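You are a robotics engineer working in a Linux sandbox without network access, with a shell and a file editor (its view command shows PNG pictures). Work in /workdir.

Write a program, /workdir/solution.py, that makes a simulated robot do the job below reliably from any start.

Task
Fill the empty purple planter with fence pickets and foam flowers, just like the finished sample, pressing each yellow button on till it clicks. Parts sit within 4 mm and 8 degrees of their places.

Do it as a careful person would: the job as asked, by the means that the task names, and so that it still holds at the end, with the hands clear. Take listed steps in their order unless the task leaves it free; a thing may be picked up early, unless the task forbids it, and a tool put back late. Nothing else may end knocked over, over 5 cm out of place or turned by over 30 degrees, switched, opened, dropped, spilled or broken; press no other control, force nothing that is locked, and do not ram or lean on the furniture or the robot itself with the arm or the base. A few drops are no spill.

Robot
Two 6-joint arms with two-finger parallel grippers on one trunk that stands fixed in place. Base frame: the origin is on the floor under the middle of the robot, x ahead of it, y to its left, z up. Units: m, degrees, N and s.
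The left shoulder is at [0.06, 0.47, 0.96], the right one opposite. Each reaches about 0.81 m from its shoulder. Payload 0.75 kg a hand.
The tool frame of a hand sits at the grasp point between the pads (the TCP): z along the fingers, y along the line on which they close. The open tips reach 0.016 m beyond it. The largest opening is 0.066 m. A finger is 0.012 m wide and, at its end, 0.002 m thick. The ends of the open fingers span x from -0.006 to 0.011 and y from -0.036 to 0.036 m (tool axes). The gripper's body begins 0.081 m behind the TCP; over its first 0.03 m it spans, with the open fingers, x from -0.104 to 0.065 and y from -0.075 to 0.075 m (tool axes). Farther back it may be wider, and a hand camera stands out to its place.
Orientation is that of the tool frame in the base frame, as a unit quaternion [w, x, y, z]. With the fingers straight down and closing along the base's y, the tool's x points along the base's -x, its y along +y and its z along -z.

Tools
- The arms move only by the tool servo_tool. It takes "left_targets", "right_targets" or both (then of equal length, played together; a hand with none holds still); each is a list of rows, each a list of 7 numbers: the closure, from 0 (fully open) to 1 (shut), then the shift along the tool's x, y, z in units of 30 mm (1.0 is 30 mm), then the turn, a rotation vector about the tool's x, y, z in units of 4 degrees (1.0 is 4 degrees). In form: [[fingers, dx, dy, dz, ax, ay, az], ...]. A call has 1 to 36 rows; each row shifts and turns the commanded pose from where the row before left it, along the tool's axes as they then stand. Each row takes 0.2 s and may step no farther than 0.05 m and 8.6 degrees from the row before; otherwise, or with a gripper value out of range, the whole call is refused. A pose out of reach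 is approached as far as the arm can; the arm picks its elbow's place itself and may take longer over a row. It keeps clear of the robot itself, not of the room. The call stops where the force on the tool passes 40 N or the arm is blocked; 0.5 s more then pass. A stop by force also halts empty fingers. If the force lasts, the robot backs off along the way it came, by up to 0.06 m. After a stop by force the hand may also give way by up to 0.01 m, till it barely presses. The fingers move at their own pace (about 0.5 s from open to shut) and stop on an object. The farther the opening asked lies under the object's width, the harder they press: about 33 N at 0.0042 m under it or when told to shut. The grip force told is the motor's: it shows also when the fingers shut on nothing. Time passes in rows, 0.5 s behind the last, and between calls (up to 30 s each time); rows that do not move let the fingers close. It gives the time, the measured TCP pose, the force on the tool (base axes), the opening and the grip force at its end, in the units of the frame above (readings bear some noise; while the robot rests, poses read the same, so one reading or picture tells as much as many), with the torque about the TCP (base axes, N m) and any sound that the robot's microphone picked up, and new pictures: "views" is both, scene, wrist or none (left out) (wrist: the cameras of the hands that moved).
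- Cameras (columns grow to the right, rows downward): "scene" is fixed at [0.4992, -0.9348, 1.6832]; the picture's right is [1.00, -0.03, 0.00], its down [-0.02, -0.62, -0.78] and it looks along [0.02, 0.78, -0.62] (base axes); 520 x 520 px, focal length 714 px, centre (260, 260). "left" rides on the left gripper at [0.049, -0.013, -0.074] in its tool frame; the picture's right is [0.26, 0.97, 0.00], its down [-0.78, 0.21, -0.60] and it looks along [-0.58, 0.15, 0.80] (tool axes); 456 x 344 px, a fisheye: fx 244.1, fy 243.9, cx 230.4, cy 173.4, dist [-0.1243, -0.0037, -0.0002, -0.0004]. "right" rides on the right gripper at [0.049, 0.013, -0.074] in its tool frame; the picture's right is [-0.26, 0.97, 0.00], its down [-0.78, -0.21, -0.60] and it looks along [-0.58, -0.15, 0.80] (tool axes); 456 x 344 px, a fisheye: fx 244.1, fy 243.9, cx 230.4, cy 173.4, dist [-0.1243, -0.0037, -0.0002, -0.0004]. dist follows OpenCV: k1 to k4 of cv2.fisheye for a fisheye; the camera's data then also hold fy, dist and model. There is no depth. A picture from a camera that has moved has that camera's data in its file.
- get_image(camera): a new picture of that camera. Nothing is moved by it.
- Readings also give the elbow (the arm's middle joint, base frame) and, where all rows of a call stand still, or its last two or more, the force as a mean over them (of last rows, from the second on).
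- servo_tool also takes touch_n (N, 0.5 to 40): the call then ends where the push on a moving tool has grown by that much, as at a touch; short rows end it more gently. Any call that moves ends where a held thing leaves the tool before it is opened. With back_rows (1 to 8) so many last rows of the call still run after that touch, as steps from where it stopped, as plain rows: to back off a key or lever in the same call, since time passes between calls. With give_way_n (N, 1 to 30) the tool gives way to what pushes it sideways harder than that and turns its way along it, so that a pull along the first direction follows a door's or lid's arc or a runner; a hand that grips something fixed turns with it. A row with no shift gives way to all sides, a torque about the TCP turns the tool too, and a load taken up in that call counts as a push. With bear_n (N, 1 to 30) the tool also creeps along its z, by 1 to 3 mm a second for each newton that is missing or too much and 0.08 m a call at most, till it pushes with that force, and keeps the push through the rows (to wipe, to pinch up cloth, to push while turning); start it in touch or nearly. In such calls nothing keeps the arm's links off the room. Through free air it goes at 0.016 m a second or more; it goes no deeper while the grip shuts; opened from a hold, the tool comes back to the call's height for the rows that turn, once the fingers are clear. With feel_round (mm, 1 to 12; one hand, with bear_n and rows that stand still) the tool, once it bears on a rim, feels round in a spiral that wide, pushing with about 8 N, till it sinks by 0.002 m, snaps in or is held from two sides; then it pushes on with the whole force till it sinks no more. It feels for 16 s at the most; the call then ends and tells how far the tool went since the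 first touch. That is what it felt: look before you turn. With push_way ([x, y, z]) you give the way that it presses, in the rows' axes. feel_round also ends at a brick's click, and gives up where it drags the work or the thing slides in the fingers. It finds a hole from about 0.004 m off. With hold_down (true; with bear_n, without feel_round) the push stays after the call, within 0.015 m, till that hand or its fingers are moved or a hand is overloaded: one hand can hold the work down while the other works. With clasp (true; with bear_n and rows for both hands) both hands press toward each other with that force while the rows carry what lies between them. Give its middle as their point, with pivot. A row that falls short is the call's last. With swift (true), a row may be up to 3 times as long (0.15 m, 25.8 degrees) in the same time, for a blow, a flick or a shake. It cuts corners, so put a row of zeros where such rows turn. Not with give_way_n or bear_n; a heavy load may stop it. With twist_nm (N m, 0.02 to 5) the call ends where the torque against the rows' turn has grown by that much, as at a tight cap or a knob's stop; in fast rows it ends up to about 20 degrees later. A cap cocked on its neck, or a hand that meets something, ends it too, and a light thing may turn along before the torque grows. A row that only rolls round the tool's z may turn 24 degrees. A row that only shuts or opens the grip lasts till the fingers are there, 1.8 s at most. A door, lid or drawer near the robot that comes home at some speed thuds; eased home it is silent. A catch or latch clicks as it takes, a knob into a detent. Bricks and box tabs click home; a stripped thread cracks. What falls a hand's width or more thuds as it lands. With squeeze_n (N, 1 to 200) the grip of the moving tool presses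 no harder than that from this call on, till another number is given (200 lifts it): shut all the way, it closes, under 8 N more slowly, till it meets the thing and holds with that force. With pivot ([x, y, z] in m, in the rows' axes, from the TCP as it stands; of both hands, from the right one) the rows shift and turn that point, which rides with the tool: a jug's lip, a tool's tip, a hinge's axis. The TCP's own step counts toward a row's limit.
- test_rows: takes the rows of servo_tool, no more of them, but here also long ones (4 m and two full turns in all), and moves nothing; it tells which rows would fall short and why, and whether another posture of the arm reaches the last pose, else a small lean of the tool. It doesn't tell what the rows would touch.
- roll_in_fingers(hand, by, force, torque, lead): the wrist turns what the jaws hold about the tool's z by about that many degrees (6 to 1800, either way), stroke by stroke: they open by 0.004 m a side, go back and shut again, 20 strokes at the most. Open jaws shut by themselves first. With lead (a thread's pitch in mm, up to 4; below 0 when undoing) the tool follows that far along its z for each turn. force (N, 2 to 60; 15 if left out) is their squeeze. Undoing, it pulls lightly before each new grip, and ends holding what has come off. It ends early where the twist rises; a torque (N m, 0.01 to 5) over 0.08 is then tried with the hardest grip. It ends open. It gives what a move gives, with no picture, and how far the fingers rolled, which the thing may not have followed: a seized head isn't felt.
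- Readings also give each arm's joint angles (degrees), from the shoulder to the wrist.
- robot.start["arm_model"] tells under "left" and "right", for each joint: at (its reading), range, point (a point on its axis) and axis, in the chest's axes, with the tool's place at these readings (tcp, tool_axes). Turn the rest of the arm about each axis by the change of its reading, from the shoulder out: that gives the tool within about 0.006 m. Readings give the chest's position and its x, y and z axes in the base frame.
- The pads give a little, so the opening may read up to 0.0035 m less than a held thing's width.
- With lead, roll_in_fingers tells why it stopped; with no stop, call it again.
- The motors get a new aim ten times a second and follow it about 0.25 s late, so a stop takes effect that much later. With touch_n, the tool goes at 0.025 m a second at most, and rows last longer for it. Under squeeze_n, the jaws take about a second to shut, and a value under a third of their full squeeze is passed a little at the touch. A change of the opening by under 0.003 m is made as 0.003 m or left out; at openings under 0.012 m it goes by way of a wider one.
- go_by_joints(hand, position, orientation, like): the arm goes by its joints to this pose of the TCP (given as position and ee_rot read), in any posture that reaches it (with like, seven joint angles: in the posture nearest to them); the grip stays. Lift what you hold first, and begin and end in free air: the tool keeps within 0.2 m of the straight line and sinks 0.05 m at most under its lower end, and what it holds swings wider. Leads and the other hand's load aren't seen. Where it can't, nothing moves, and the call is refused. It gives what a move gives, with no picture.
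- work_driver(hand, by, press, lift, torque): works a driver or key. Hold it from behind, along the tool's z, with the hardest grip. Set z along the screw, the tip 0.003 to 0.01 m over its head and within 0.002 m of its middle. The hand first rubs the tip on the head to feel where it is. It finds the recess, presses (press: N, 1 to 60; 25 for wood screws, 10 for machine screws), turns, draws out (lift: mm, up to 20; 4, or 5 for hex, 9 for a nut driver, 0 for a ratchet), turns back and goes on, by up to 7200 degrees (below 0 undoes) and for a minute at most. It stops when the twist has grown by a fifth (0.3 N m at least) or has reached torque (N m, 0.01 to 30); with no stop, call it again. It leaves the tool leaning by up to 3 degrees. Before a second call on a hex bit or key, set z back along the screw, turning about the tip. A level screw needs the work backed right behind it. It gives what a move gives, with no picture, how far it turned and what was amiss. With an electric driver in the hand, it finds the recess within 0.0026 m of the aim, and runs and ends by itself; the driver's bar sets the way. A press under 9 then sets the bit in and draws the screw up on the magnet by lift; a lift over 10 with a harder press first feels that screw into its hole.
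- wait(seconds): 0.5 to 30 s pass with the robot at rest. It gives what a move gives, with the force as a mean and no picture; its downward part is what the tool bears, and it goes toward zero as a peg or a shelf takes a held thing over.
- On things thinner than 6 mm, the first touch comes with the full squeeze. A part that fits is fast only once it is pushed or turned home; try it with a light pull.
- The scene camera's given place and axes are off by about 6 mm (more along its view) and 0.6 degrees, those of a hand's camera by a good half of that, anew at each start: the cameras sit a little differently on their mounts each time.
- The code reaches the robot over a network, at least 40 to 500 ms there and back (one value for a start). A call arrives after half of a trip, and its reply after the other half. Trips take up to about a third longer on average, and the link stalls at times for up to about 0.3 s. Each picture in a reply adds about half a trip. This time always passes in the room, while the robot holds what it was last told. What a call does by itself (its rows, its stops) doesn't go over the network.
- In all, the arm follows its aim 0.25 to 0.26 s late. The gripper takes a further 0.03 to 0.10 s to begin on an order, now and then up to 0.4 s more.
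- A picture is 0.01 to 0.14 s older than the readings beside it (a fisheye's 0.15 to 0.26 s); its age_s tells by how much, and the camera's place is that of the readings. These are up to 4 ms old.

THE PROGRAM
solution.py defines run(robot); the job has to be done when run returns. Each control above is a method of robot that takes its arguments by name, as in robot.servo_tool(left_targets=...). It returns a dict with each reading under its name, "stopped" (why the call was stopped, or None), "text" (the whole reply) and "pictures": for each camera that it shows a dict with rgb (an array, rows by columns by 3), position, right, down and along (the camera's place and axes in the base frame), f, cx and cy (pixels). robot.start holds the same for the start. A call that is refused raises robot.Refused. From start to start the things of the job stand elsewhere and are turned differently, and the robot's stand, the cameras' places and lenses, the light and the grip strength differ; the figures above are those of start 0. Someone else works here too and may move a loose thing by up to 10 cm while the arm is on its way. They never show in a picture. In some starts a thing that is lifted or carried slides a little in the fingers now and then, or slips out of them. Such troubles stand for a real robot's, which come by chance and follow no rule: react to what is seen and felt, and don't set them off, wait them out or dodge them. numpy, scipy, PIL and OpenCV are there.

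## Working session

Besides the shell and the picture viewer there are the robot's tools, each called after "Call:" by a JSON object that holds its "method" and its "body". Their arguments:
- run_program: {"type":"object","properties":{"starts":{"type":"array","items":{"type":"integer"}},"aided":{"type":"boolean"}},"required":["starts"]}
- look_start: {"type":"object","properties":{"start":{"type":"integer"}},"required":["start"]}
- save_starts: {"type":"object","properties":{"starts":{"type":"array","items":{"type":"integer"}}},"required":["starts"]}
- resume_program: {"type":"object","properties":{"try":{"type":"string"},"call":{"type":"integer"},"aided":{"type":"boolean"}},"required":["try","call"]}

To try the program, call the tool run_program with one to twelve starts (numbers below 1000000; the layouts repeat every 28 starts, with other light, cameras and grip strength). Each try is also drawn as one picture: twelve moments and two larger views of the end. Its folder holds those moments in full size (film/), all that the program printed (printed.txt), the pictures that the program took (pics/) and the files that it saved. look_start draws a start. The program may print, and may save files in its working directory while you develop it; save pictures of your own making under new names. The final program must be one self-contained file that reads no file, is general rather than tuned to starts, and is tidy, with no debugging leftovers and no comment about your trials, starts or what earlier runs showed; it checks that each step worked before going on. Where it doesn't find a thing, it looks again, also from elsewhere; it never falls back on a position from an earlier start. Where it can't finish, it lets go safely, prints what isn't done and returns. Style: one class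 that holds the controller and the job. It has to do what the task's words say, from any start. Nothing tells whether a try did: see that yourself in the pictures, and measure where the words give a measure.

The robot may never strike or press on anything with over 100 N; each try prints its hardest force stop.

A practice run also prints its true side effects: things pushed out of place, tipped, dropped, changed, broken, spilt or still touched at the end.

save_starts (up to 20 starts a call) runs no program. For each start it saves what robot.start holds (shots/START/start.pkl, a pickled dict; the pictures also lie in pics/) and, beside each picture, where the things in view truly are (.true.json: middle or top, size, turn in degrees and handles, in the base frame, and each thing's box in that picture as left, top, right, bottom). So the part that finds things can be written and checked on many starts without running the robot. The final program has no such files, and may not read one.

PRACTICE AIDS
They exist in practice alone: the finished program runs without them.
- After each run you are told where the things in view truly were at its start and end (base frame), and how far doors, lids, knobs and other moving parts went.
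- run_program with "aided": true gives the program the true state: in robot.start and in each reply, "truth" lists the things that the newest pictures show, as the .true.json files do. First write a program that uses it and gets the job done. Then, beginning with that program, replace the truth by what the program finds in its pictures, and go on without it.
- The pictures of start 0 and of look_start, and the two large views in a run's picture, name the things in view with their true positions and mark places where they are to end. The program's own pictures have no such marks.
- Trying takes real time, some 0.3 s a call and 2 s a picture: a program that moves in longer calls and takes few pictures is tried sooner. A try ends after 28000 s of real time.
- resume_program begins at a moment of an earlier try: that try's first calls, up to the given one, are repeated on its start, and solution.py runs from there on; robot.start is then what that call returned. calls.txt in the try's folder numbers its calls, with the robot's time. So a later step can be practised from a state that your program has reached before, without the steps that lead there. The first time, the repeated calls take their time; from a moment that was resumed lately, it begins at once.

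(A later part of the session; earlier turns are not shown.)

```bash
cd /workdir && cat src/00_head.py src/10_class.py src/20_motion.py
```

```text
"""Fills the empty planter with pickets and flowers so that it matches the sample.

Lengths are in millimetres and angles in radians; poses are 4 x 4 matrices.
"""
from functools import lru_cache
from itertools import islice, permutations, product
from types import SimpleNamespace as Record

import cv2
import numpy as np
from scipy.ndimage import gaussian_filter1d
from scipy.spatial.transform import Rotation
import pickle, time, traceback  #DBG

DEG = np.pi / 180
UP = np.array([0.0, 0.0, 1.0])
HANDS = ("left", "right")

# The arms.
SHOULDERS = {"left": np.array([60.0, 470, 960]), "right": np.array([60.0, -470, 960])}
JOINT_SIGNS = {"left": np.array([-1, 1, 1, -1, 1, -1]), "right": np.ones(6)}
UPPER_ARM, ELBOW_KINK = np.hypot(300, 60), np.arctan2(60, 300)
FOREARM, WRIST_TO_TCP = 300.0, 199.7
JOINT_LOW = np.array([-150, -95, 25, -120, 18, -166]) * DEG
JOINT_HIGH = np.array([150, 66.5, 165, 120, 120, 166]) * DEG
JOINT_ENDS = np.array([[-173, -102, 17, -173, -103, -173], [173, 69.3, 176, 173, 125, 173]]) * DEG
FRICTION_LAG = np.array([0.17, 1.22, 0.5, 0.2, 0.3, 0.28]) * DEG
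FRICTION_SAMPLES = FRICTION_LAG + np.outer([-1.3, -0.5, 0, 0.5, 1.3], [0.05, 0.16, 0.14, 0.08, 0.1, 0.08]) * DEG
SHOULDER_STIFFNESS = 5300 / DEG  # N mm per radian
FULL_OPENING = 66.0

# The outline of a finger in the tool frame, with y counted from its gripping face.
FINGER_TIP = np.array([[8.8, 0.66, 17.4], [-1.1, 0.17, 16.3]])
FINGER_FAR, FINGER_NEAR = np.array([-17.2, 4.5, -30]), np.array([13.9, 11.7, -8])
FINGER_ROOT = np.array([[x, y, -52] for x in (-25, 28) for y in (5, 30)])
PAD_X, TIP_Z = 3.9, 16.5

# The hand's bulky parts as boxes in the tool frame: the rail, two cameras and the wrist.
HAND_BOXES = np.array([[(-22, -75, -98), (22, 75, -70)], [(40, -23, -95), (66, 23, -66)],
                       [(-104, -25, -135), (-50, 25, -81)], [(-35, -35, -235), (35, 35, -98)]], float)
HAND_CORNERS = np.array([corner for box in HAND_BOXES for corner in product(*box.T)])

# The things of the job. A rack's frame is in the middle of its top, a part's at its foot.
TABLE = 760.0
SAFE_HEIGHT = TABLE + 158
RACKS = {
    "planter": Record(size=(180, 70, 36), colour="lavender", hole_y=-12, slot_y=24, hole_depth=24, slot_depth=24),
    "holder": Record(size=(190, 80, 22), colour="wood", hole_y=-22, slot_y=20, hole_depth=19, slot_depth=16),
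}
HOLE_X, SLOT_X = (-55, 0, 55), (-67.5, -22.5, 22.5, 67.5)
LEAF = np.array([(6.1, -14.0), (10.4, -19.5), (13, -21.4), (24.9, -20.8), (17.8, -13.7), (15, -12.3)])
PICKETS = {"short picket": (100, "blue"), "tall picket": (125, "white")}
STEMS = {"short stem": (73, "green"), "medium stem": (95, "green"), "tall stem": (120, "green")}
BLOSSOMS = {"red blossom": (8, "red"), "orange blossom": (8, "orange"), "pink blossom": (8, "pink")}
STICKS = {**PICKETS, **STEMS}
PARTS = {**STICKS, **BLOSSOMS, "button": (12, "yellow"), "pin": (7, "green")}
PIN, BLOSSOM_WIDTH = 15, 42
WORK_AREA, MAP_STEP = ((150, 700), (-450, 680)), 2

PLANTER_WARMTH = 0.935  # red over blue on its top in neutral light

# Colour classes: ranges of hue, saturation and value.
COLOURS = {
    "lavender": ((246, 326), (0.14, 0.7), (0.1, 2)),
    "wood": ((15, 42), (0.2, 0.9), (0.1, 2)),
    "green": ((52, 162), (0.16, 2), (0.04, 2)),
    "blue": ((198, 245), (0.14, 0.8), (0.1, 2)),
    "white": ((-175, 185), (-1, 0.34), (0.22, 2)),
    "red": ((-16, 9), (0.63, 2), (0.42, 2)),
    "orange": ((14, 37), (0.48, 2), (0.55, 2)),
    "pink": ((-46, -12), (0.33, 0.68), (0.58, 2)),
    "yellow": ((34, 68), (0.45, 2), (0.2, 2)),
    "dark": ((-175, 185), (-1, 2), (-1, 0.2)),
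    "dull": ((-175, 185), (-1, 0.3), (-1, 0.55)),
}


# ---------------------------------------------------------------- geometry

def unit(vectors):
    return vectors / np.maximum(np.linalg.norm(vectors, axis=-1, keepdims=True), 1e-12)


def spin(vector):
    return Rotation.from_rotvec(vector).as_matrix()


def about(axis, angles):
    """Rotation matrices about the axis with that number."""
    angles = np.asarray(angles, float)
    first, second = (axis + 1) % 3, (axis + 2) % 3
    matrix = np.zeros(angles.shape + (3, 3))
    matrix[..., axis, axis] = 1
    matrix[..., first, first] = matrix[..., second, second] = np.cos(angles)
    matrix[..., second, first] = np.sin(angles)
    matrix[..., first, second] = -np.sin(angles)
    return matrix


def frame(rotation=np.eye(3), origin=(0, 0, 0)):
    origin = np.asarray(origin, float)
    pose = np.zeros(np.broadcast_shapes(rotation.shape[:-2], origin.shape[:-1]) + (4, 4))
    pose[..., :3, :3], pose[..., :3, 3], pose[..., 3, 3] = rotation, origin, 1
    return pose


def flat_pose(x, y, z, yaw):
    return frame(about(2, yaw), np.stack(np.broadcast_arrays(x, y, z), -1))


def invert(pose):
    rotation = np.swapaxes(pose[..., :3, :3], -1, -2)
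    return frame(rotation, -np.einsum("...ij,...j->...i", rotation, pose[..., :3, 3]))


def apply(pose, points):
    return np.asarray(points, float) @ np.swapaxes(pose[..., :3, :3], -1, -2) + (
        pose[:3, 3] if pose.ndim == 2 else pose[..., None, :3, 3])


def shifted(pose, shift):
    return frame(pose[..., :3, :3], pose[..., :3, 3] + shift)


def nudged(pose, twist):
    """The pose shifted and turned about its own origin, both along its parent's axes."""
    return frame(spin(twist[3:]) @ pose[:3, :3], pose[:3, 3] + twist[:3])


def twist_between(start, end):
    turn = Rotation.from_matrix(end[:3, :3] @ start[:3, :3].T).as_rotvec()
    return np.r_[end[:3, 3] - start[:3, 3], turn]


def yaw_of(pose):
    return np.arctan2(pose[1, 0], pose[0, 0])


def turned(pose, turn, pivot):
    """The pose turned about a point by a rotation vector (or by each of several)."""
    rotation = spin(turn)
    return frame(rotation, pivot - rotation @ pivot) @ pose


def tool_rotation(heading, tilt):
    """Fingers down, leaning by tilt toward heading, with the camera on the lower side."""
    return about(2, heading) @ about(1, -np.asarray(tilt, float)) @ np.diag([-1.0, 1, -1])


def spread(shift, turn, axes=np.eye(3), lever=(0, 0, 0)):
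    """A pose's covariance from standard deviations (mm, degrees) along the given axes.

    The lever leads from the point that the pose turns about to its origin."""
    root = np.kron(np.eye(2), axes) * np.r_[np.ones(3) * shift, np.ones(3) * turn * DEG]
    root[:3] += np.cross(root[3:].T, lever).T
    return root @ root.T


# ---------------------------------------------------------------- kinematics

PARKING = {"left": frame(tool_rotation(0.25, 0), (340, 545, 1080)), "right": frame(tool_rotation(-0.25, 0), (340, -545, 1080))}


def arm_chain(hand, joints):
    """The elbow, the wrist, the tool's pose and the six joint axes."""
    joints = np.asarray(joints, float)
    waist = about(2, joints[..., 0])
    elbow = SHOULDERS[hand] + (waist @ about(1, joints[..., 1] + ELBOW_KINK))[..., 2] * UPPER_ARM
    forearm = waist @ about(1, joints[..., 1] + joints[..., 2])
    wrist = elbow + forearm[..., 2] * FOREARM
    rolled = forearm @ about(2, joints[..., 3])
    tool = rolled @ about(1, joints[..., 4]) @ about(2, joints[..., 5])
    axes = [waist[..., 2], waist[..., 1], waist[..., 1], forearm[..., 2], rolled[..., 1], tool[..., 2]]
    return elbow, wrist, frame(tool, wrist + tool[..., 2] * WRIST_TO_TCP), axes


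def tool_pose(hand, joints):
    return arm_chain(hand, joints)[2]


def joints_for(hand, pose):
    """The joint angles for a tool pose; out of reach the elbow comes out straight."""
    rotation = pose[..., :3, :3]
    x, y, z = np.moveaxis(pose[..., :3, 3] - rotation[..., 2] * WRIST_TO_TCP - SHOULDERS[hand], -1, 0)
    waist, radius = np.arctan2(y, x), np.hypot(x, y)
    cosine = np.clip((radius ** 2 + z ** 2 - UPPER_ARM ** 2 - FOREARM ** 2) / (2 * UPPER_ARM * FOREARM), -1, 1)
    bend = np.arccos(cosine)
    lean = np.arctan2(radius, z) - np.arctan2(FOREARM * np.sin(bend), UPPER_ARM + FOREARM * cosine)
    rest = np.swapaxes(about(2, waist) @ about(1, lean + bend), -1, -2) @ rotation
    return np.stack([waist, lean - ELBOW_KINK, bend + ELBOW_KINK, np.arctan2(rest[..., 1, 2], rest[..., 0, 2]),
                     np.arccos(np.clip(rest[..., 2, 2], -1, 1)), np.arctan2(rest[..., 2, 1], -rest[..., 2, 0])], -1)


def arm_jacobian(hand, joints, point):
    """How a point that rides with the tool shifts and turns with each joint."""
    elbow, wrist, _, axes = arm_chain(hand, joints)
    pivots = np.array([SHOULDERS[hand], SHOULDERS[hand], elbow, wrist, wrist, wrist])
    return np.c_[np.cross(axes, point - pivots), axes].T


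def gravity_lead(hand, joints):
    """By how much the command has to lead the joints to bear the arm's weight."""
    reach = np.linalg.norm((arm_chain(hand, joints)[1] - SHOULDERS[hand])[:2]) / 100 - 5
    return np.array([0, min(-0.8 - 0.36 * reach, -0.3), max(0.28 + 0.25 * reach, 0.1), 0, 0, 0]) * DEG


# ---------------------------------------------------------------- shapes

def ring(radius, z, centre=(0, 0), count=20):
    angles = np.arange(count) * 2 * np.pi / count
    return np.c_[centre[0] + radius * np.cos(angles), centre[1] + radius * np.sin(angles), np.full(count, z)]


def lathe(*profile, centre=(0, 0)):
    return np.vstack([ring(radius, z, centre) for radius, z in profile])


def petal_centres():
    return ring(15, 0, count=6)[:, [1, 0]]


@lru_cache(None)
def pieces_of(kind, sunk=0):
    """The convex pieces of a thing, as corner points, without the part that is sunk in a rack."""
    if kind in RACKS:
        length, width, height = RACKS[kind].size
        return [np.array([(a * (length / 2 - x), b * (width / 2 - y), z) for a, b in product((-1, 1), repeat=2)
                          for x, y in ((0, 3), (0.9, 0.9), (3, 0)) for z in (0, -height)])]
    top = PARTS[kind][0]
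    if kind in PICKETS:
        outline = [(-10, sunk), (10, sunk), (10, top - 11), (0, top), (-10, top - 11)]
        return [np.array([(x, y, z) for x, z in outline for y in (-2, 2)], float)]
    if kind in STEMS:
        collar = top - PIN
        return [lathe((4, sunk), (4, collar - 6.5)), lathe((4, collar - 6.5), (8, collar - 1), (8, collar)),
                lathe((2, collar), (2, top - 3), (0.8, top))]
    if kind == "pin":  # as far as it stands out of a blossom
        return [lathe((2, 0), (2, top - 3), (0.8, top))]
    if kind in BLOSSOMS:
        return [lathe((8, 0), (8, top), centre=centre) for centre in petal_centres()] + [lathe((13, 0), (13, top))]
    return [lathe((7, 0), (8.5, 1.5), (8.5, 7.5), (7.3, 10), (5, 11.6), (2, top))]


@lru_cache(None)
def markings_of(kind):
    """Outlines on a thing's top; they have its colour to their right when seen from above."""
    if kind in BLOSSOMS:
        arcs = [centre + 8 * np.c_[np.cos(angles), np.sin(angles)] for centre in petal_centres()
                for angles in [np.arctan2(*centre[::-1]) + np.linspace(96, -96, 11) * DEG]]
        return [ring(2.9, PARTS[kind][0]), np.c_[np.vstack(arcs), np.full(66, PARTS[kind][0])]]
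    if kind not in RACKS:
        return []
    leaf, rack = np.c_[LEAF, np.zeros(len(LEAF))], RACKS[kind]
    slot = np.array([(-10.6, -2.6, 0), (10.6, -2.6, 0), (10.6, 2.6, 0), (-10.6, 2.6, 0)])
    leaves = [side + (x, 0, 0) for x in HOLE_X for side in (leaf, leaf[::-1] * (-1, 1, 1))]
    return ([ring(4.6, 0, (x, rack.hole_y)) for x in HOLE_X] + [slot + (x, rack.slot_y, 0) for x in SLOT_X]
            + (leaves if kind == "planter" else []))


def spins_of(kind):
    """The turns about its own axis after which a part looks the same."""
    count = 2 if kind in PICKETS else 6 if kind in BLOSSOMS else 24
    return frame(about(2, np.arange(count) * 2 * np.pi / count))


def lying_pose(kind, x, y, yaw):
    """The pose of a part on the table; a stick lies with its middle there and its top toward yaw."""
    if kind not in STICKS:
        return flat_pose(x, y, TABLE, yaw)
    length = PARTS[kind][0]
    rise, height = (4 / (length - PIN), 4) if kind in STEMS else (0, 2)
    rotation = about(2, yaw + np.pi / 2) @ about(0, np.pi / 2 - rise)
    return frame(rotation, np.array([x, y, TABLE + height]) - rotation[:, 2] * (length / 2, length / 2, 0))


def is_upright(pose):
    return pose[2, 2] > 0.9


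# ---------------------------------------------------------------- grasps and room for the hand

def grasp(heading, tilt, pad, height, width, cost):
    """A grasp in a part's frame that puts a point of the pads on the part's axis, at that height."""
    rotation = tool_rotation(heading * DEG, tilt * DEG)
    pad = np.array([pad[0], 0.0, pad[1]])
    return Record(pose=frame(rotation, height * UP - rotation @ pad), pad=pad, width=width,
                  opening=max(width + 13, 24 * (width == 8)), cost=cost + 1.2 * (tilt / 35) ** 2)


def tip_grasp(heading, tilt, lowest, width, cost=0.0):
    """A grasp with the very ends of the fingers, which reach down to that height."""
    sine, cosine = np.sin(tilt * DEG), np.cos(tilt * DEG)
    return grasp(heading, tilt, (PAD_X + 2 * sine, 12), lowest + 5.3 * cosine + (5.6 - 2 * sine) * sine, width, cost)


@lru_cache(None)
def grasps_of(kind):
    top, grasps = PARTS[kind][0], []
    for tilt in (0, 10, 18, 25, 31, 36, 42, 48, 56):
        sine, cosine = np.sin(tilt * DEG), np.cos(tilt * DEG)
        seen = 48 / max(sine - 0.06 * cosine, 0.1)  # held any higher, the foot is out of the picture
        if kind in PICKETS:
            grasps += [grasp(0, tilt, (PAD_X, 9), min(top - 22, seen), 4, 1.0),
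                       grasp(90, tilt, (PAD_X, 9), min(top - 25, seen), 20, 0.0)]
        elif kind in STEMS:
            grasps.append(tip_grasp(0, tilt, top - PIN + 1.5, 4))
            height = min(top - PIN - (12 + 8 * cosine + 2.7 * sine) / max(sine - 0.34 * cosine, 0.1), seen)
            if height > 42:  # the shaft, with the collar behind the fingers
                grasps.append(grasp(0, tilt, (PAD_X, 9), height, 8, 0.5))
        elif tilt < 45:
            grasps.append(tip_grasp(90, tilt, 1.2, BLOSSOM_WIDTH) if kind in BLOSSOMS else tip_grasp(0, tilt, 2.0, 17))
    if kind in STICKS:  # for a stick that lies on the table
        heading, width, height = (90, 20, 56) if kind in PICKETS else (0, 8, min(56, top - PIN - 33))
        grasps += [grasp(heading, tilt, (1, 14.5), height, width, 3.0) if height > 35
                   else tip_grasp(0, tilt, top - PIN + 1.5, 4, 3.0) for tilt in (56, 64)]
        grasps.append(grasp(heading, 90, (PAD_X, 15), top / 2 - 6, width, 0.0))
    return grasps


def bulk_of(kind, pose):
    """Balls (x, y, z, radius) that fill a part and whatever it overhangs."""
    top = PARTS[kind][0]
    if kind in PICKETS:
        balls = [(x, 0, z, 3) for x in (-7, 0, 7) for z in np.arange(top - 3 - abs(x), 0, -12)]
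    elif kind in STEMS:
        balls = [(0, 0, top - 2, 3)] + [(0, 0, z, 8) for z in np.arange(top - PIN - 4, 0, -11)]
    elif kind in BLOSSOMS:
        balls = [(x, y, z, 8) for x, y in petal_centres() for z in np.arange(2, TABLE - pose[2, 3], -14)]
    else:
        balls = [(0, 0, 4, 9)]
    balls = np.array(balls, float)
< truncated lines 332-877 >
...else 0.58):  # unknown things hide edges
            return False
        if self.learn(view, rack, fit, prior):
            return True
        self.loosen(rack, 4, 2)
        return self.learn(view, rack, fit, prior)

    def rack_candidates(self, view, rack, near=None):
        """Fits a rack to each likely patch of its colour that is no other rack, the best fit first."""
        kind, prior = rack.kind, spread((20, 20, 20 if view.camera in HANDS else 8), (3, 3, 15))
        screens = self.screens(view, rack, *[part for part in self.parts if part.carrier not in HANDS], racks=True)
        fits = []
        for x, y, yaw, _ in islice(sightings([view], [screens], kind, 0.25), 4):
            if near is not None and np.linalg.norm(near[:2] - (x, y)) > 170:
                continue
            flips = []
            for flip in (0, np.pi):
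                tries = [best_shift(view, kind, flat_pose(x, y, TABLE + RACKS[kind].size[2], turn),
                                    grid(28, 20, 0, step=4) @ about(2, turn).T, screens)
                         for turn in yaw + flip + np.arange(-12, 13, 4) * DEG]
                start = max(tries, key=lambda found: found.score).pose
                flips.append(fit_edges(view, kind, start, prior, screens, reaches=(7, 5, 3, 2, 2)))
            fits.append(max(flips, key=lambda fit: fit.share))
            fits[-1].prior = prior
        for other in self.racks.values():
            if other is not rack:
                fits = [fit for fit in fits if gaps_to_rack(apply(fit.pose, grid(75, 25, 0, step=25) - 20 * UP),
                                                            other.kind, self.pose_of(other)).min() > 0]
        return sorted((fit for fit in fits if fit.count >= 50), key=lambda fit: -fit.share)

    def adopt(self, view, rack, fit):
        """Takes a fit for a rack, wherever that was believed to be."""
        state, cov = self.state.copy(), self.cov.copy()
        self.state[rack.place] = *fit.pose[:2, 3], yaw_of(fit.pose)
        self.cov[rack.place] = self.cov[:, rack.place] = 0
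        self.loosen(rack, 60, 30)
        if self.learn(view, rack, fit, fit.prior):
            return True
        self.state, self.cov = state, cov
        self.place_camera(view)
        return False

    def refind(self, view, rack):
        """Looks for a rack around the place where it was expected."""
        pose = self.pose_of(rack)
        fits = [fit for fit in self.rack_candidates(view, rack, pose[:3, 3])
                if np.linalg.norm(fit.pose[:2, 3] - pose[:2, 3]) < 150 and fit.pose[:2, 0] @ pose[:2, 0] > 0.3]
        for fit in fits[:1]:
            if fit.share > 0.85 and self.learn(view, rack, fit, fit.prior):
                return True
            state = self.state.copy()
            self.state[rack.place] = *fit.pose[:2, 3], yaw_of(fit.pose)
            screens = self.screens(view)
            self.state = state
            again = fit_edges(view, rack.kind, fit.pose, fit.prior, screens, reaches=(3, 2, 2))
            again.prior = fit.prior
            self.say("  refind", fit.share, again.share, again.count, again.pose[:3, 3] - pose[:3, 3])  #DBG
            if again.share > 0.75 and again.count >= 40:
                return self.learn(view, rack, again, fit.prior) or self.adopt(view, rack, again)
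        return False

    # ------------------------------------------------------------ motion

    def send(self, hand, commands=(), still=0, **options):
        """Plays commanded poses as rows, then rows at rest. Returns the reply."""
        arm, rows, before = self.arms[hand], [], self.arms[hand].joints
        for pose in commands:
            pose = tool_pose(hand, np.clip(joints_for(hand, pose), *JOINT_ENDS))
            step = twist_between(np.eye(4), invert(arm.command) @ pose)
            count = int(max(np.linalg.norm(step[:3]) / 48, np.linalg.norm(step[3:]) / (8.3 * DEG))) + 1
            for share in np.arange(count) / count:
                shift = spin(step[3:] * share).T @ step[:3] / count
                rows.append([arm.closure, *shift / 30, *step[3:] / count / (4 * DEG)])
            arm.command = pose
        rows = np.array(rows + [[arm.closure] + [0] * 6] * still, float).tolist()
        for first in range(0, len(rows), 36):
            reply = self.robot.servo_tool(**{hand + "_targets": rows[first:first + 36]}, views="none", **options)
            self.absorb_readings(reply)
            self.clicks += "snap" in reply["text"] or "click" in reply["text"]
            self.log.append(dict(reply, hand=hand, command=arm.command, sense=arm.sense.copy(), options=options, state=self.state.copy()))  #DBG
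            notes = [line for line in reply["text"].split("\n") if not line.startswith(("left_", "right_", "chest", "t:", "stops so", "left joints", "right joints"))]  #DBG
            if notes:  #DBG
                self.say("   >>", *notes)  #DBG
            if "commanded pose is now the measured" in reply["text"]:
                arm.command, arm.sense, arm.adrift = self.read_pose(reply, hand), np.zeros(6), False
            elif reply["stopped"] or "out of reach" in reply["text"]:  # where the command has ended isn't told
                arm.command, arm.sense, arm.adrift = self.resting_command(hand), np.zeros(6), True
                reply = dict(reply, stopped=reply["stopped"] or "out of reach")
            if reply["stopped"]:
                if arm.held and "left the tool" in reply["stopped"]:
                    raise self.lose(arm.held)
                break
        # A joint that has moved trails its command by its friction, which tells the middle of its dead band.
        lead, moves = self.lead(hand), arm.joints - before
        trust = 0.75 * np.clip(abs(moves) / (0.13 * DEG) - 0.5, 0, 1) * (not reply["stopped"])
        arm.middle = arm.middle + trust * (lead - np.sign(moves) * FRICTION_LAG - arm.middle)
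        arm.middle = np.clip(arm.middle, lead - FRICTION_LAG, lead + FRICTION_LAG)
        return reply

    def lead(self, hand):
        """How far the command is ahead of the joints, beyond what their load takes."""
        arm = self.arms[hand]
        return joints_for(hand, arm.command) - arm.joints - gravity_lead(hand, arm.joints)

    def resting_command(self, hand):
        """The command under which the arm stays where it is and presses on nothing."""
        arm = self.arms[hand]
        return tool_pose(hand, arm.joints + gravity_lead(hand, arm.joints) + arm.bias)

    def anchor(self, hand):
        """Makes the commanded pose a known one again; the hand has to be in free air."""
        arm = self.arms[hand]
        pose = self.resting_command(hand)
        try:
            reply = self.robot.go_by_joints(hand=hand, position=(pose[:3, 3] / 1000).tolist(),
                                            orientation=np.roll(Rotation.from_matrix(pose[:3, :3]).as_quat(), 1).tolist(),
                                            like=np.insert(arm.joints * JOINT_SIGNS[hand] / DEG, 2, 0).tolist())
        except self.robot.Refused as refusal:
            self.say("NOTE anchor refused", refusal)  #DBG
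            return
        self.say("NOTE anchored", reply["text"][:0], twist_between(pose, self.read_pose(reply, hand)) * np.r_[1, 1, 1, [1 / DEG] * 3])  #DBG
        self.absorb_readings(reply)
        arm.command, arm.adrift = pose, bool(reply["stopped"])
        arm.bias = arm.middle = arm.sense = np.zeros(6)

    def follow(self, hand, path, learn=True, **options):
        """Moves through true joint angles, leading each joint by what its friction holds it back."""
        arm, errors = self.arms[hand], self.joint_errors(hand)
        reached, moved, commands = self.true_joints(hand), np.zeros(6, bool), []
        aim = joints_for(hand, arm.command)
        for joints in path:
            going = abs(joints - reached) > 0.04 * DEG
            arm.sense = np.where(going, np.sign(joints - reached), arm.sense)
            reached, moved = np.where(going, joints, reached), moved | going
            aim = np.where(going, joints - errors + gravity_lead(hand, joints) + arm.bias + arm.sense * FRICTION_LAG, aim)
            commands.append(tool_pose(hand, aim))
        reply = self.send(hand, commands, **options)
        if learn and not reply["stopped"]:
            bias = np.clip(self.lead(hand) - arm.sense * FRICTION_LAG, -2 * DEG, 2 * DEG)
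            arm.bias = np.where(moved, arm.bias + 0.35 * (bias - arm.bias), arm.bias)
        return reply

    def straight(self, hand, start, end, step=25.0):
        """Joint angles along a straight move of the tool."""
        twist = twist_between(start, end)
        count = int(max(np.linalg.norm(twist[:3]) / step, np.linalg.norm(twist[3:]) / (6 * DEG))) + 1
        return joints_for(hand, np.array([nudged(start, twist * (row + 1) / count) for row in range(count)]))

    def glide(self, hand, goal, step=25.0, **options):
        return self.follow(hand, self.straight(hand, self.tool(hand), goal, step), **options)

    def arc(self, hand, point):
        """How a point of the tool moves for each millimetre that the shoulder alone lifts it.

        Along this way the arm moves most truly, as the other joints can rest."""
        way = arm_jacobian(hand, self.true_joints(hand), apply(self.tool(hand), point))[:3, 1]
        return way / way[2]

    def metric(self, hand, point, slack):
        """Weighs a miss, with less weight along the shoulder's arc."""
        way = unit(self.arc(hand, point))
        return np.eye(3) - (1 - slack) * np.outer(way, way)

    def inch(self, hand, point, target, slack=1.0, **options):
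        """One small shift of the command that is meant to bring a point of the tool to a target.

        A joint follows its command only once that leads it by more than its friction."""
        arm, joints, here = self.arms[hand], self.true_joints(hand), apply(self.tool(hand), point)
        lead = self.lead(hand) - arm.middle
        ahead, behind = np.maximum(FRICTION_SAMPLES - lead, 0), np.minimum(-FRICTION_SAMPLES - lead, 0)
        to_joints = np.linalg.inv(arm_jacobian(hand, arm.joints, arm.command[:3, 3]))[:, :3]
        metric, best = self.metric(hand, point, slack), target - here
        effects = metric @ arm_jacobian(hand, joints, here)[:3]
        for span in (14, 3.5, 0.9, 0.25):
            shifts = best + grid(5, 5, 5, step=1) * span / 5
            steps = (shifts @ to_joints.T)[:, None]
            turns = steps - np.clip(steps, behind, ahead)
            misses = metric @ (here - target) + turns.mean(1) @ effects.T
            costs = np.sum(misses ** 2, 1) + 0.6 * turns.var(1) @ np.sum(effects ** 2, 0) + 0.001 * np.sum(shifts ** 2, 1)
            best = shifts[np.argmin(costs)]
        arm.sense = np.clip((lead + to_joints @ best) / FRICTION_LAG, -1, 1)
        return self.send(hand, [shifted(arm.command, best)], **options)

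    def settle(self, hand, point, target, tolerance, tries, slack=0.3):
        """Inches on till a point of the tool is near its target; returns what is missing."""
        for attempt in range(tries + 1):
            miss = apply(self.tool(hand), point) - target
            if np.linalg.norm(self.metric(hand, point, slack) @ miss) < tolerance or attempt == tries:
                return miss
            self.require(self.inch(hand, point, target, slack))

    @staticmethod
    def swing(hand, start, end):
        """Joint angles along a move in which all joints turn evenly."""
        poses = tool_pose(hand, np.linspace(start, end, 9))
        twists = np.array([twist_between(*pair) for pair in zip(poses, poses[1:])])
        shift, turn = np.linalg.norm(twists.reshape(-1, 2, 3), axis=2).sum(0)
        return np.linspace(start, end, int(max(shift / 32, turn / (6.5 * DEG), abs(end - start).max() / (9 * DEG))) + 2)[1:]

    def lowest_point(self, hand, tool):
        """The lowest point of the hand and of what it holds, with the tool at that pose."""
        arm = self.arms[hand]
        points = hand_points(arm.opening)
        if arm.held:
            points = np.vstack([points, apply(arm.held.pose, np.vstack(pieces_of(arm.held.kind)))])
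        points = apply(tool, points)
        return points[np.argmin(points[:, 2])]

    def ascent(self, hand, pose):
        """Tool poses from this one straight up to the safe height, leaning where the reach ends."""
        pivot = pose[:3, 3] if self.arms[hand].held is None else (pose @ self.arms[hand].held.pose)[:3, 3]
        poses, rise = [within_reach(hand, pose, pivot)], 0.0
        while (missing := SAFE_HEIGHT - self.lowest_point(hand, poses[-1])[2]) > 1 and rise < 300:
            rise += min(missing, 12 + rise / 2, 28)
            poses.append(within_reach(hand, shifted(pose, rise * UP), pivot + rise * UP))
        return poses

    def travel(self, hand, goal):
        """Goes up to the safe height, across, and down to a tool pose."""
        arm, other = self.arms[hand], HANDS[hand == "left"]
        if not self.arms[other].parked and goal is not PARKING[hand]:
            self.travel(other, PARKING[other])
        arm.parked = False
        for _ in range(3):
            if arm.adrift:
                self.follow(hand, joints_for(hand, np.array(self.ascent(hand, self.tool(hand)))), learn=False, still=2)
                self.anchor(hand)
            up, down = (joints_for(hand, np.array(self.ascent(hand, pose))) for pose in (self.tool(hand), goal))
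            across = [joints_for(hand, self.ascent(hand, tool_pose(hand, joints))[-1])
                      for joints in self.swing(hand, up[-1], down[-1])]
            if not self.follow(hand, [*up[1:], up[-1], *across, *down[::-1]], still=2)["stopped"]:
                arm.adrift |= np.linalg.norm(self.tool(hand)[:3, 3] - tool_pose(hand, down[0])[:3, 3]) > 28
                if not arm.adrift:
                    arm.parked = goal is PARKING[hand]
                    return
                self.say("NOTE adrift", (self.true_joints(hand) - down[0]) / DEG)  #DBG
            self.check_hold(hand)
        raise Setback("the %s arm doesn't get there" % hand)

    def approach(self, hand, goal):
        """Goes to a tool pose, directly if that is nearly above or below the tool."""
        twist = twist_between(self.tool(hand), goal)
        if np.linalg.norm(twist[:2]) > 14 or np.linalg.norm(twist[3:]) > 12 * DEG:
            self.travel(hand, goal)
        else:
            self.require(self.glide(hand, goal, step=6, still=1))

    @staticmethod
    def require(reply):
        if reply["stopped"]:
            raise Setback("the arm was stopped: %s" % reply["stopped"])

    def relax(self, hand):
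        """Takes the push off the tool without lifting it."""
        self.send(hand, [self.resting_command(hand)], still=1)
        self.arms[hand].sense = np.zeros(6)

    def grip(self, hand, opening, **options):
        self.arms[hand].closure = float(np.clip(1 - opening / FULL_OPENING, 0, 1))
        return self.send(hand, still=4, **options)
```

Call:
{"method": "run_program", "body": {"starts": [8,14,6,15], "aided": true}}

```text
start 8: the program ran to its end; ended at 2270 s after 1544 calls; force stops 0; side effects: fb button is still touched; picture: runs/027_start8/film.png
truly, at the start (base frame, m): doll planter middle [0.453, 0.09, 0.778], turned -96.0 degrees; short fence picket middle [0.488, -0.153, 0.816], turned -90.0 degrees; tall fence picket middle [0.487, -0.198, 0.828], turned -90.0 degrees; tall fence picket middle [0.487, -0.063, 0.828], turned -90.0 degrees; short fence picket middle [0.488, -0.108, 0.816], turned -90.0 degrees; medium flower stem middle [0.449, -0.131, 0.81], turned -90.0 degrees; foam blossom middle [0.383, -0.064, 0.764], turned 137.0 degrees; tall flower stem middle [0.449, -0.186, 0.823], turned -90.0 degrees; foam blossom middle [0.287, 0.085, 0.764], turned -50.0 degrees; short flower stem middle [0.449, -0.076, 0.799], turned -90.0 degrees; foam blossom middle [0.289, 0.239, 0.764], turned 29.0 degrees; flower button middle [0.289, 0.01, 0.766], turned -51.0 degrees; flower button middle [0.284, -0.132, 0.766], turned -155.0 degrees; flower button middle [0.294, -0.035, 0.766], turned 147.0 degrees; stick holder middle [0.471, -0.131, 0.771], turned -90.0 degrees; sample planter middle [0.405, 0.299, 0.829], turned -76.0 degrees
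truly, at the end (base frame, m): doll planter middle [0.428, 0.083, 0.778], turned -122.0 degrees; short fence picket middle [0.484, 0.127, 0.822], turned -122.0 degrees; tall fence picket middle [0.414, -0.048, 0.762], turned 159.0 degrees; tall fence picket middle [0.46, 0.089, 0.834], turned -122.0 degrees; short fence picket middle [0.411, 0.014, 0.822], turned -122.0 degrees; medium flower stem middle [0.447, 0.136, 0.819], turned -35.0 degrees; foam blossom middle [0.447, 0.135, 0.856], turned 102.0 degrees; tall flower stem middle [0.418, 0.09, 0.832], turned -47.0 degrees; foam blossom middle [0.287, 0.085, 0.764], turned -50.0 degrees; short flower stem middle [0.389, 0.043, 0.808], turned -82.0 degrees; foam blossom middle [0.33, 0.036, 0.764], turned 61.0 degrees; flower button middle [0.353, 0.165, 0.814], turned -165.0 degrees; flower button middle [0.284, -0.132, 0.766], turned -155.0 degrees; flower button middle [0.345, -0.11, 0.766], turned 123.0 degrees; sample planter middle [0.405, 0.299, 0.829], turned -76.0 degrees; right desk drawer middle [0.421, 0.096, 0.649], slid to 0.0 (shut 0.0, open 0.32)
truly, parts that move: glue gun trigger slides from 0 (shut) to 10 (open) mm: -0 at the start, -0 to -0 on the way, -0 at the end; punch lever turns from 0 (shut) to 20 (open) degrees: -0 at the start, -0 to -0 on the way, -0 at the end; punch ram slides from 0 (shut) to 22 (open) mm: 22 at the start, 22 to 22 on the way, 22 at the end; punch catch drawer slides from 0 (shut) to 62 (open) mm: 0 at the start, 0 to 0 on the way, 0 at the end; right desk drawer slides from 0 (shut) to 320 (open) mm: 0 at the start, 0 to 0 on the way, 0 at the end; glue gun switch slides from 0 (shut) to 9 (open) mm: 0 at the start, 0 to 0 on the way, 0 at the end
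.
Setback: the left arm doesn't get there.
Setback: the left arm doesn't get there.
Setback: the left arm doesn't get there.
Setback: the left arm doesn't get there.
Setback: the left arm doesn't get there.
Setback: the left arm doesn't get there.
Setback: the left arm doesn't get there.
Setback: the left arm doesn't get there.
Setback: the left arm doesn't get there.
Setback: the left arm doesn't get there.
Setback: the left arm doesn't get there.
Setback: the left arm doesn't get there.
Setback: the left arm doesn't get there.
Setback: the left arm doesn't get there.
Setback: the left arm doesn't get there.
Setback: the left arm doesn't get there.
Setback: the left arm doesn't get there.
Setback: the left arm doesn't get there.
Setback: the left arm doesn't get there.
Setback: the left arm doesn't get there.
Setback: the left arm doesn't get there.
Setback: the left arm doesn't get there.
Setback: the left arm doesn't get there.
Setback: the left arm doesn't get there.
Setback: the left arm doesn't get there.
Setback: the left arm doesn't get there.
Setback: the left arm doesn't get there.
Setback: the left arm doesn't get there.
Setback: the left arm doesn't get there.
Setback: the left arm doesn't get there.
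Setback: the left arm doesn't get there.
Setback: the left arm doesn't get there.
Setback: the left arm doesn't get there.
Setback: the left arm doesn't get there.
Setback: the left arm doesn't get there.
Setback: the left arm doesn't get there.
Setback: the left arm doesn't get there.
Setback: the left arm doesn't get there.
Setback: the left arm doesn't get there.
Setback: the left arm doesn't get there.
Setback: the left arm doesn't get there.
Setback: the left arm doesn't get there.
Setback: the left arm doesn't get there.
Setback: the left arm doesn't get there.
Setback: the left arm doesn't get there.
Setback: the left arm doesn't get there.
Setback: the left arm doesn't get there.
Setback: the left arm doesn't get there.
Setback: the left arm doesn't get there.
Setback: the left arm doesn't get there.
Setback: the left arm doesn't get there.
Setback: the left arm doesn't get there.
Setback: the left arm doesn't get there.
The left hand may not be clear: the left arm doesn't get there.
Not done: the tall picket at +22 mm along the planter.
Not done: the button at -55 mm along the planter.
Not done: the orange blossom at +0 mm along the planter.
Not done: the button at +0 mm along the planter.
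Not done: the button at +55 mm along the planter.

start 14: the program ran to its end; ended at 1512 s after 901 calls; force stops 0; side effects: fb button on the floor; picture: runs/027_start14/film.png
truly, at the start (base frame, m): doll planter middle [0.517, 0.178, 0.778], turned -82.0 degrees; short fence picket middle [0.53, -0.121, 0.816], turned -90.0 degrees; tall fence picket middle [0.529, -0.166, 0.828], turned -90.0 degrees; tall fence picket middle [0.529, -0.031, 0.828], turned -90.0 degrees; short fence picket middle [0.53, -0.076, 0.816], turned -90.0 degrees; medium flower stem middle [0.491, -0.098, 0.81], turned -90.0 degrees; foam blossom middle [0.352, 0.149, 0.764], turned 134.0 degrees; tall flower stem middle [0.491, -0.153, 0.823], turned -90.0 degrees; foam blossom middle [0.338, 0.271, 0.764], turned 80.0 degrees; short flower stem middle [0.491, -0.043, 0.799], turned -90.0 degrees; foam blossom middle [0.418, 0.236, 0.764], turned -83.0 degrees; flower button middle [0.346, -0.081, 0.766], turned 40.0 degrees; flower button middle [0.427, -0.126, 0.766], turned -152.0 degrees; flower button middle [0.427, 0.083, 0.766], turned 86.0 degrees; stick holder middle [0.513, -0.098, 0.771], turned -90.0 degrees; sample planter middle [0.437, 0.436, 0.829], turned -71.0 degrees
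truly, at the end (base frame, m): doll planter middle [0.516, 0.179, 0.778], turned -82.0 degrees; short fence picket middle [0.55, 0.116, 0.822], turned -82.0 degrees; tall fence picket middle [0.537, 0.205, 0.834], turned -82.0 degrees; tall fence picket middle [0.543, 0.16, 0.834], turned -83.0 degrees; short fence picket middle [0.45, 0.244, 0.784], turned -112.0 degrees; medium flower stem middle [0.496, 0.232, 0.819], turned -19.0 degrees; foam blossom middle [0.497, 0.232, 0.856], turned 158.0 degrees; tall flower stem middle [0.506, 0.176, 0.832], turned -37.0 degrees; foam blossom middle [0.508, 0.174, 0.881], turned 100.0 degrees; foam blossom middle [0.512, 0.124, 0.834], turned 98.0 degrees; flower button middle [0.512, 0.124, 0.844], turned 119.0 degrees; flower button middle [0.496, 0.232, 0.866], turned -147.0 degrees; sample planter middle [0.437, 0.436, 0.829], turned -71.0 degrees; foam strip middle [0.629, 0.515, 0.761], turned -91.0 degrees; foam strip middle [0.633, 0.57, 0.761], turned -95.0 degrees; foam strip middle [0.625, 0.46, 0.761], turned -87.0 degrees
truly, parts that move: punch lever turns from 0 (shut) to 20 (open) degrees: -0 at the start, -0 to -0 on the way, -0 at the end; glue gun trigger slides from 0 (shut) to 10 (open) mm: -0 at the start, -0 to -0 on the way, -0 at the end; punch ram slides from 0 (shut) to 22 (open) mm: 22 at the start, 22 to 22 on the way, 22 at the end; punch catch drawer slides from 0 (shut) to 62 (open) mm: 0 at the start, 0 to 0 on the way, 0 at the end; right desk drawer slides from 0 (shut) to 320 (open) mm: 0 at the start, 0 to 0 on the way, 0 at the end; glue gun switch slides from 0 (shut) to 9 (open) mm: 0 at the start, 0 to 0 on the way, 0 at the end
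Not done: the short picket at -67 mm along the planter.
Not done: the button at +0 mm along the planter.

start 6: the program ran to its end; ended at 1100 s after 749 calls; force stops 0; side effects: none; picture: runs/027_start6/film.png
truly, at the start (base frame, m): doll planter middle [0.495, 0.176, 0.778], turned 91.0 degrees; short fence picket middle [0.526, -0.114, 0.816], turned -95.0 degrees; tall fence picket middle [0.521, -0.158, 0.828], turned -95.0 degrees; tall fence picket middle [0.532, -0.024, 0.828], turned -95.0 degrees; short fence picket middle [0.529, -0.069, 0.816], turned -95.0 degrees; medium flower stem middle [0.489, -0.088, 0.81], turned -95.0 degrees; foam blossom middle [0.415, -0.086, 0.764], turned -176.0 degrees; tall flower stem middle [0.484, -0.143, 0.823], turned -95.0 degrees; foam blossom middle [0.328, 0.319, 0.764], turned -89.0 degrees; short flower stem middle [0.493, -0.033, 0.799], turned -95.0 degrees; foam blossom middle [0.374, 0.145, 0.764], turned -44.0 degrees; flower button middle [0.319, 0.041, 0.766], turned 50.0 degrees; flower button middle [0.418, 0.19, 0.766], turned 72.0 degrees; flower button middle [0.337, -0.048, 0.766], turned -168.0 degrees; stick holder middle [0.511, -0.09, 0.771], turned -95.0 degrees; sample planter middle [0.441, 0.409, 0.829], turned -99.0 degrees
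truly, at the end (base frame, m): doll planter middle [0.495, 0.176, 0.778], turned 91.0 degrees; short fence picket middle [0.469, 0.243, 0.822], turned -89.0 degrees; tall fence picket middle [0.469, 0.153, 0.834], turned -89.0 degrees; tall fence picket middle [0.47, 0.198, 0.834], turned -88.0 degrees; short fence picket middle [0.473, 0.109, 0.822], turned -89.0 degrees; medium flower stem middle [0.508, 0.122, 0.819], turned -118.0 degrees; foam blossom middle [0.508, 0.122, 0.856], turned -148.0 degrees; tall flower stem middle [0.506, 0.176, 0.832], turned -14.0 degrees; foam blossom middle [0.506, 0.176, 0.881], turned -27.0 degrees; short flower stem middle [0.505, 0.232, 0.808], turned -44.0 degrees; foam blossom middle [0.504, 0.232, 0.834], turned 34.0 degrees; flower button middle [0.505, 0.232, 0.844], turned 112.0 degrees; flower button middle [0.506, 0.176, 0.891], turned -3.0 degrees; flower button middle [0.508, 0.122, 0.866], turned -126.0 degrees; sample planter middle [0.441, 0.409, 0.829], turned -99.0 degrees; foam strip middle [0.629, 0.515, 0.761], turned -91.0 degrees
truly, parts that move: glue gun trigger slides from 0 (shut) to 10 (open) mm: -0 at the start, -0 to -0 on the way, -0 at the end; punch lever turns from 0 (shut) to 20 (open) degrees: -0 at the start, -0 to -0 on the way, -0 at the end; punch ram slides from 0 (shut) to 22 (open) mm: 22 at the start, 22 to 22 on the way, 22 at the end; punch catch drawer slides from 0 (shut) to 62 (open) mm: 0 at the start, 0 to 0 on the way, 0 at the end; right desk drawer slides from 0 (shut) to 320 (open) mm: 0 at the start, 0 to 0 on the way, 0 at the end

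start 15: the program ran to its end; ended at 952 s after 662 calls; force stops 0; side effects: none; picture: runs/027_start15/film.png
truly, at the start (base frame, m): doll planter middle [0.51, 0.032, 0.778], turned -74.0 degrees; short fence picket middle [0.501, -0.226, 0.816], turned -85.0 degrees; tall fence picket middle [0.504, -0.271, 0.828], turned -85.0 degrees; tall fence picket middle [0.493, -0.136, 0.828], turned -85.0 degrees; short fence picket middle [0.497, -0.181, 0.816], turned -85.0 degrees; medium flower stem middle [0.46, -0.207, 0.81], turned -85.0 degrees; foam blossom middle [0.346, 0.023, 0.764], turned -3.0 degrees; tall flower stem middle [0.465, -0.262, 0.823], turned -85.0 degrees; foam blossom middle [0.4, 0.153, 0.764], turned 29.0 degrees; short flower stem middle [0.456, -0.152, 0.799], turned -85.0 degrees; foam blossom middle [0.327, 0.134, 0.764], turned -16.0 degrees; flower button middle [0.594, -0.28, 0.766], turned 23.0 degrees; flower button middle [0.484, 0.179, 0.766], turned -10.0 degrees; flower button middle [0.325, -0.227, 0.766], turned -137.0 degrees; sample planter middle [0.46, 0.319, 0.829], turned -66.0 degrees
truly, at the end (base frame, m): doll planter middle [0.509, 0.031, 0.778], turned -74.0 degrees; short fence picket middle [0.513, 0.102, 0.822], turned -74.0 degrees; tall fence picket middle [0.54, 0.017, 0.834], turned -74.0 degrees; tall fence picket middle [0.524, 0.059, 0.834], turned -74.0 degrees; short fence picket middle [0.549, -0.028, 0.822], turned -74.0 degrees; medium flower stem middle [0.482, 0.081, 0.819], turned -30.0 degrees; foam blossom middle [0.482, 0.081, 0.856], turned 44.0 degrees; tall flower stem middle [0.496, 0.026, 0.832], turned -102.0 degrees; foam blossom middle [0.496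, 0.024, 0.881], turned -14.0 degrees; short flower stem middle [0.513, -0.025, 0.808], turned -59.0 degrees; foam blossom middle [0.512, -0.026, 0.834], turned -74.0 degrees; flower button middle [0.495, 0.023, 0.891], turned 111.0 degrees; flower button middle [0.482, 0.081, 0.866], turned -28.0 degrees; flower button middle [0.513, -0.025, 0.844], turned -79.0 degrees; sample planter middle [0.46, 0.319, 0.829], turned -66.0 degrees; foam strip middle [0.633, 0.47, 0.761], turned -95.0 degrees
truly, parts that move: glue gun trigger slides from 0 (shut) to 10 (open) mm: -0 at the start, -0 to -0 on the way, -0 at the end; punch lever turns from 0 (shut) to 20 (open) degrees: -0 at the start, -0 to -0 on the way, -0 at the end; glue gun switch slides from 0 (shut) to 9 (open) mm: 0 at the start, 0 to 0 on the way, 0 at the end; punch ram slides from 0 (shut) to 22 (open) mm: 22 at the start, 22 to 22 on the way, 22 at the end; punch catch drawer slides from 0 (shut) to 62 (open) mm: 0 at the start, 0 to 0 on the way, 0 at the end; right desk drawer slides from 0 (shut) to 320 (open) mm: 0 at the start, 0 to 0 on the way, 0 at the end
```

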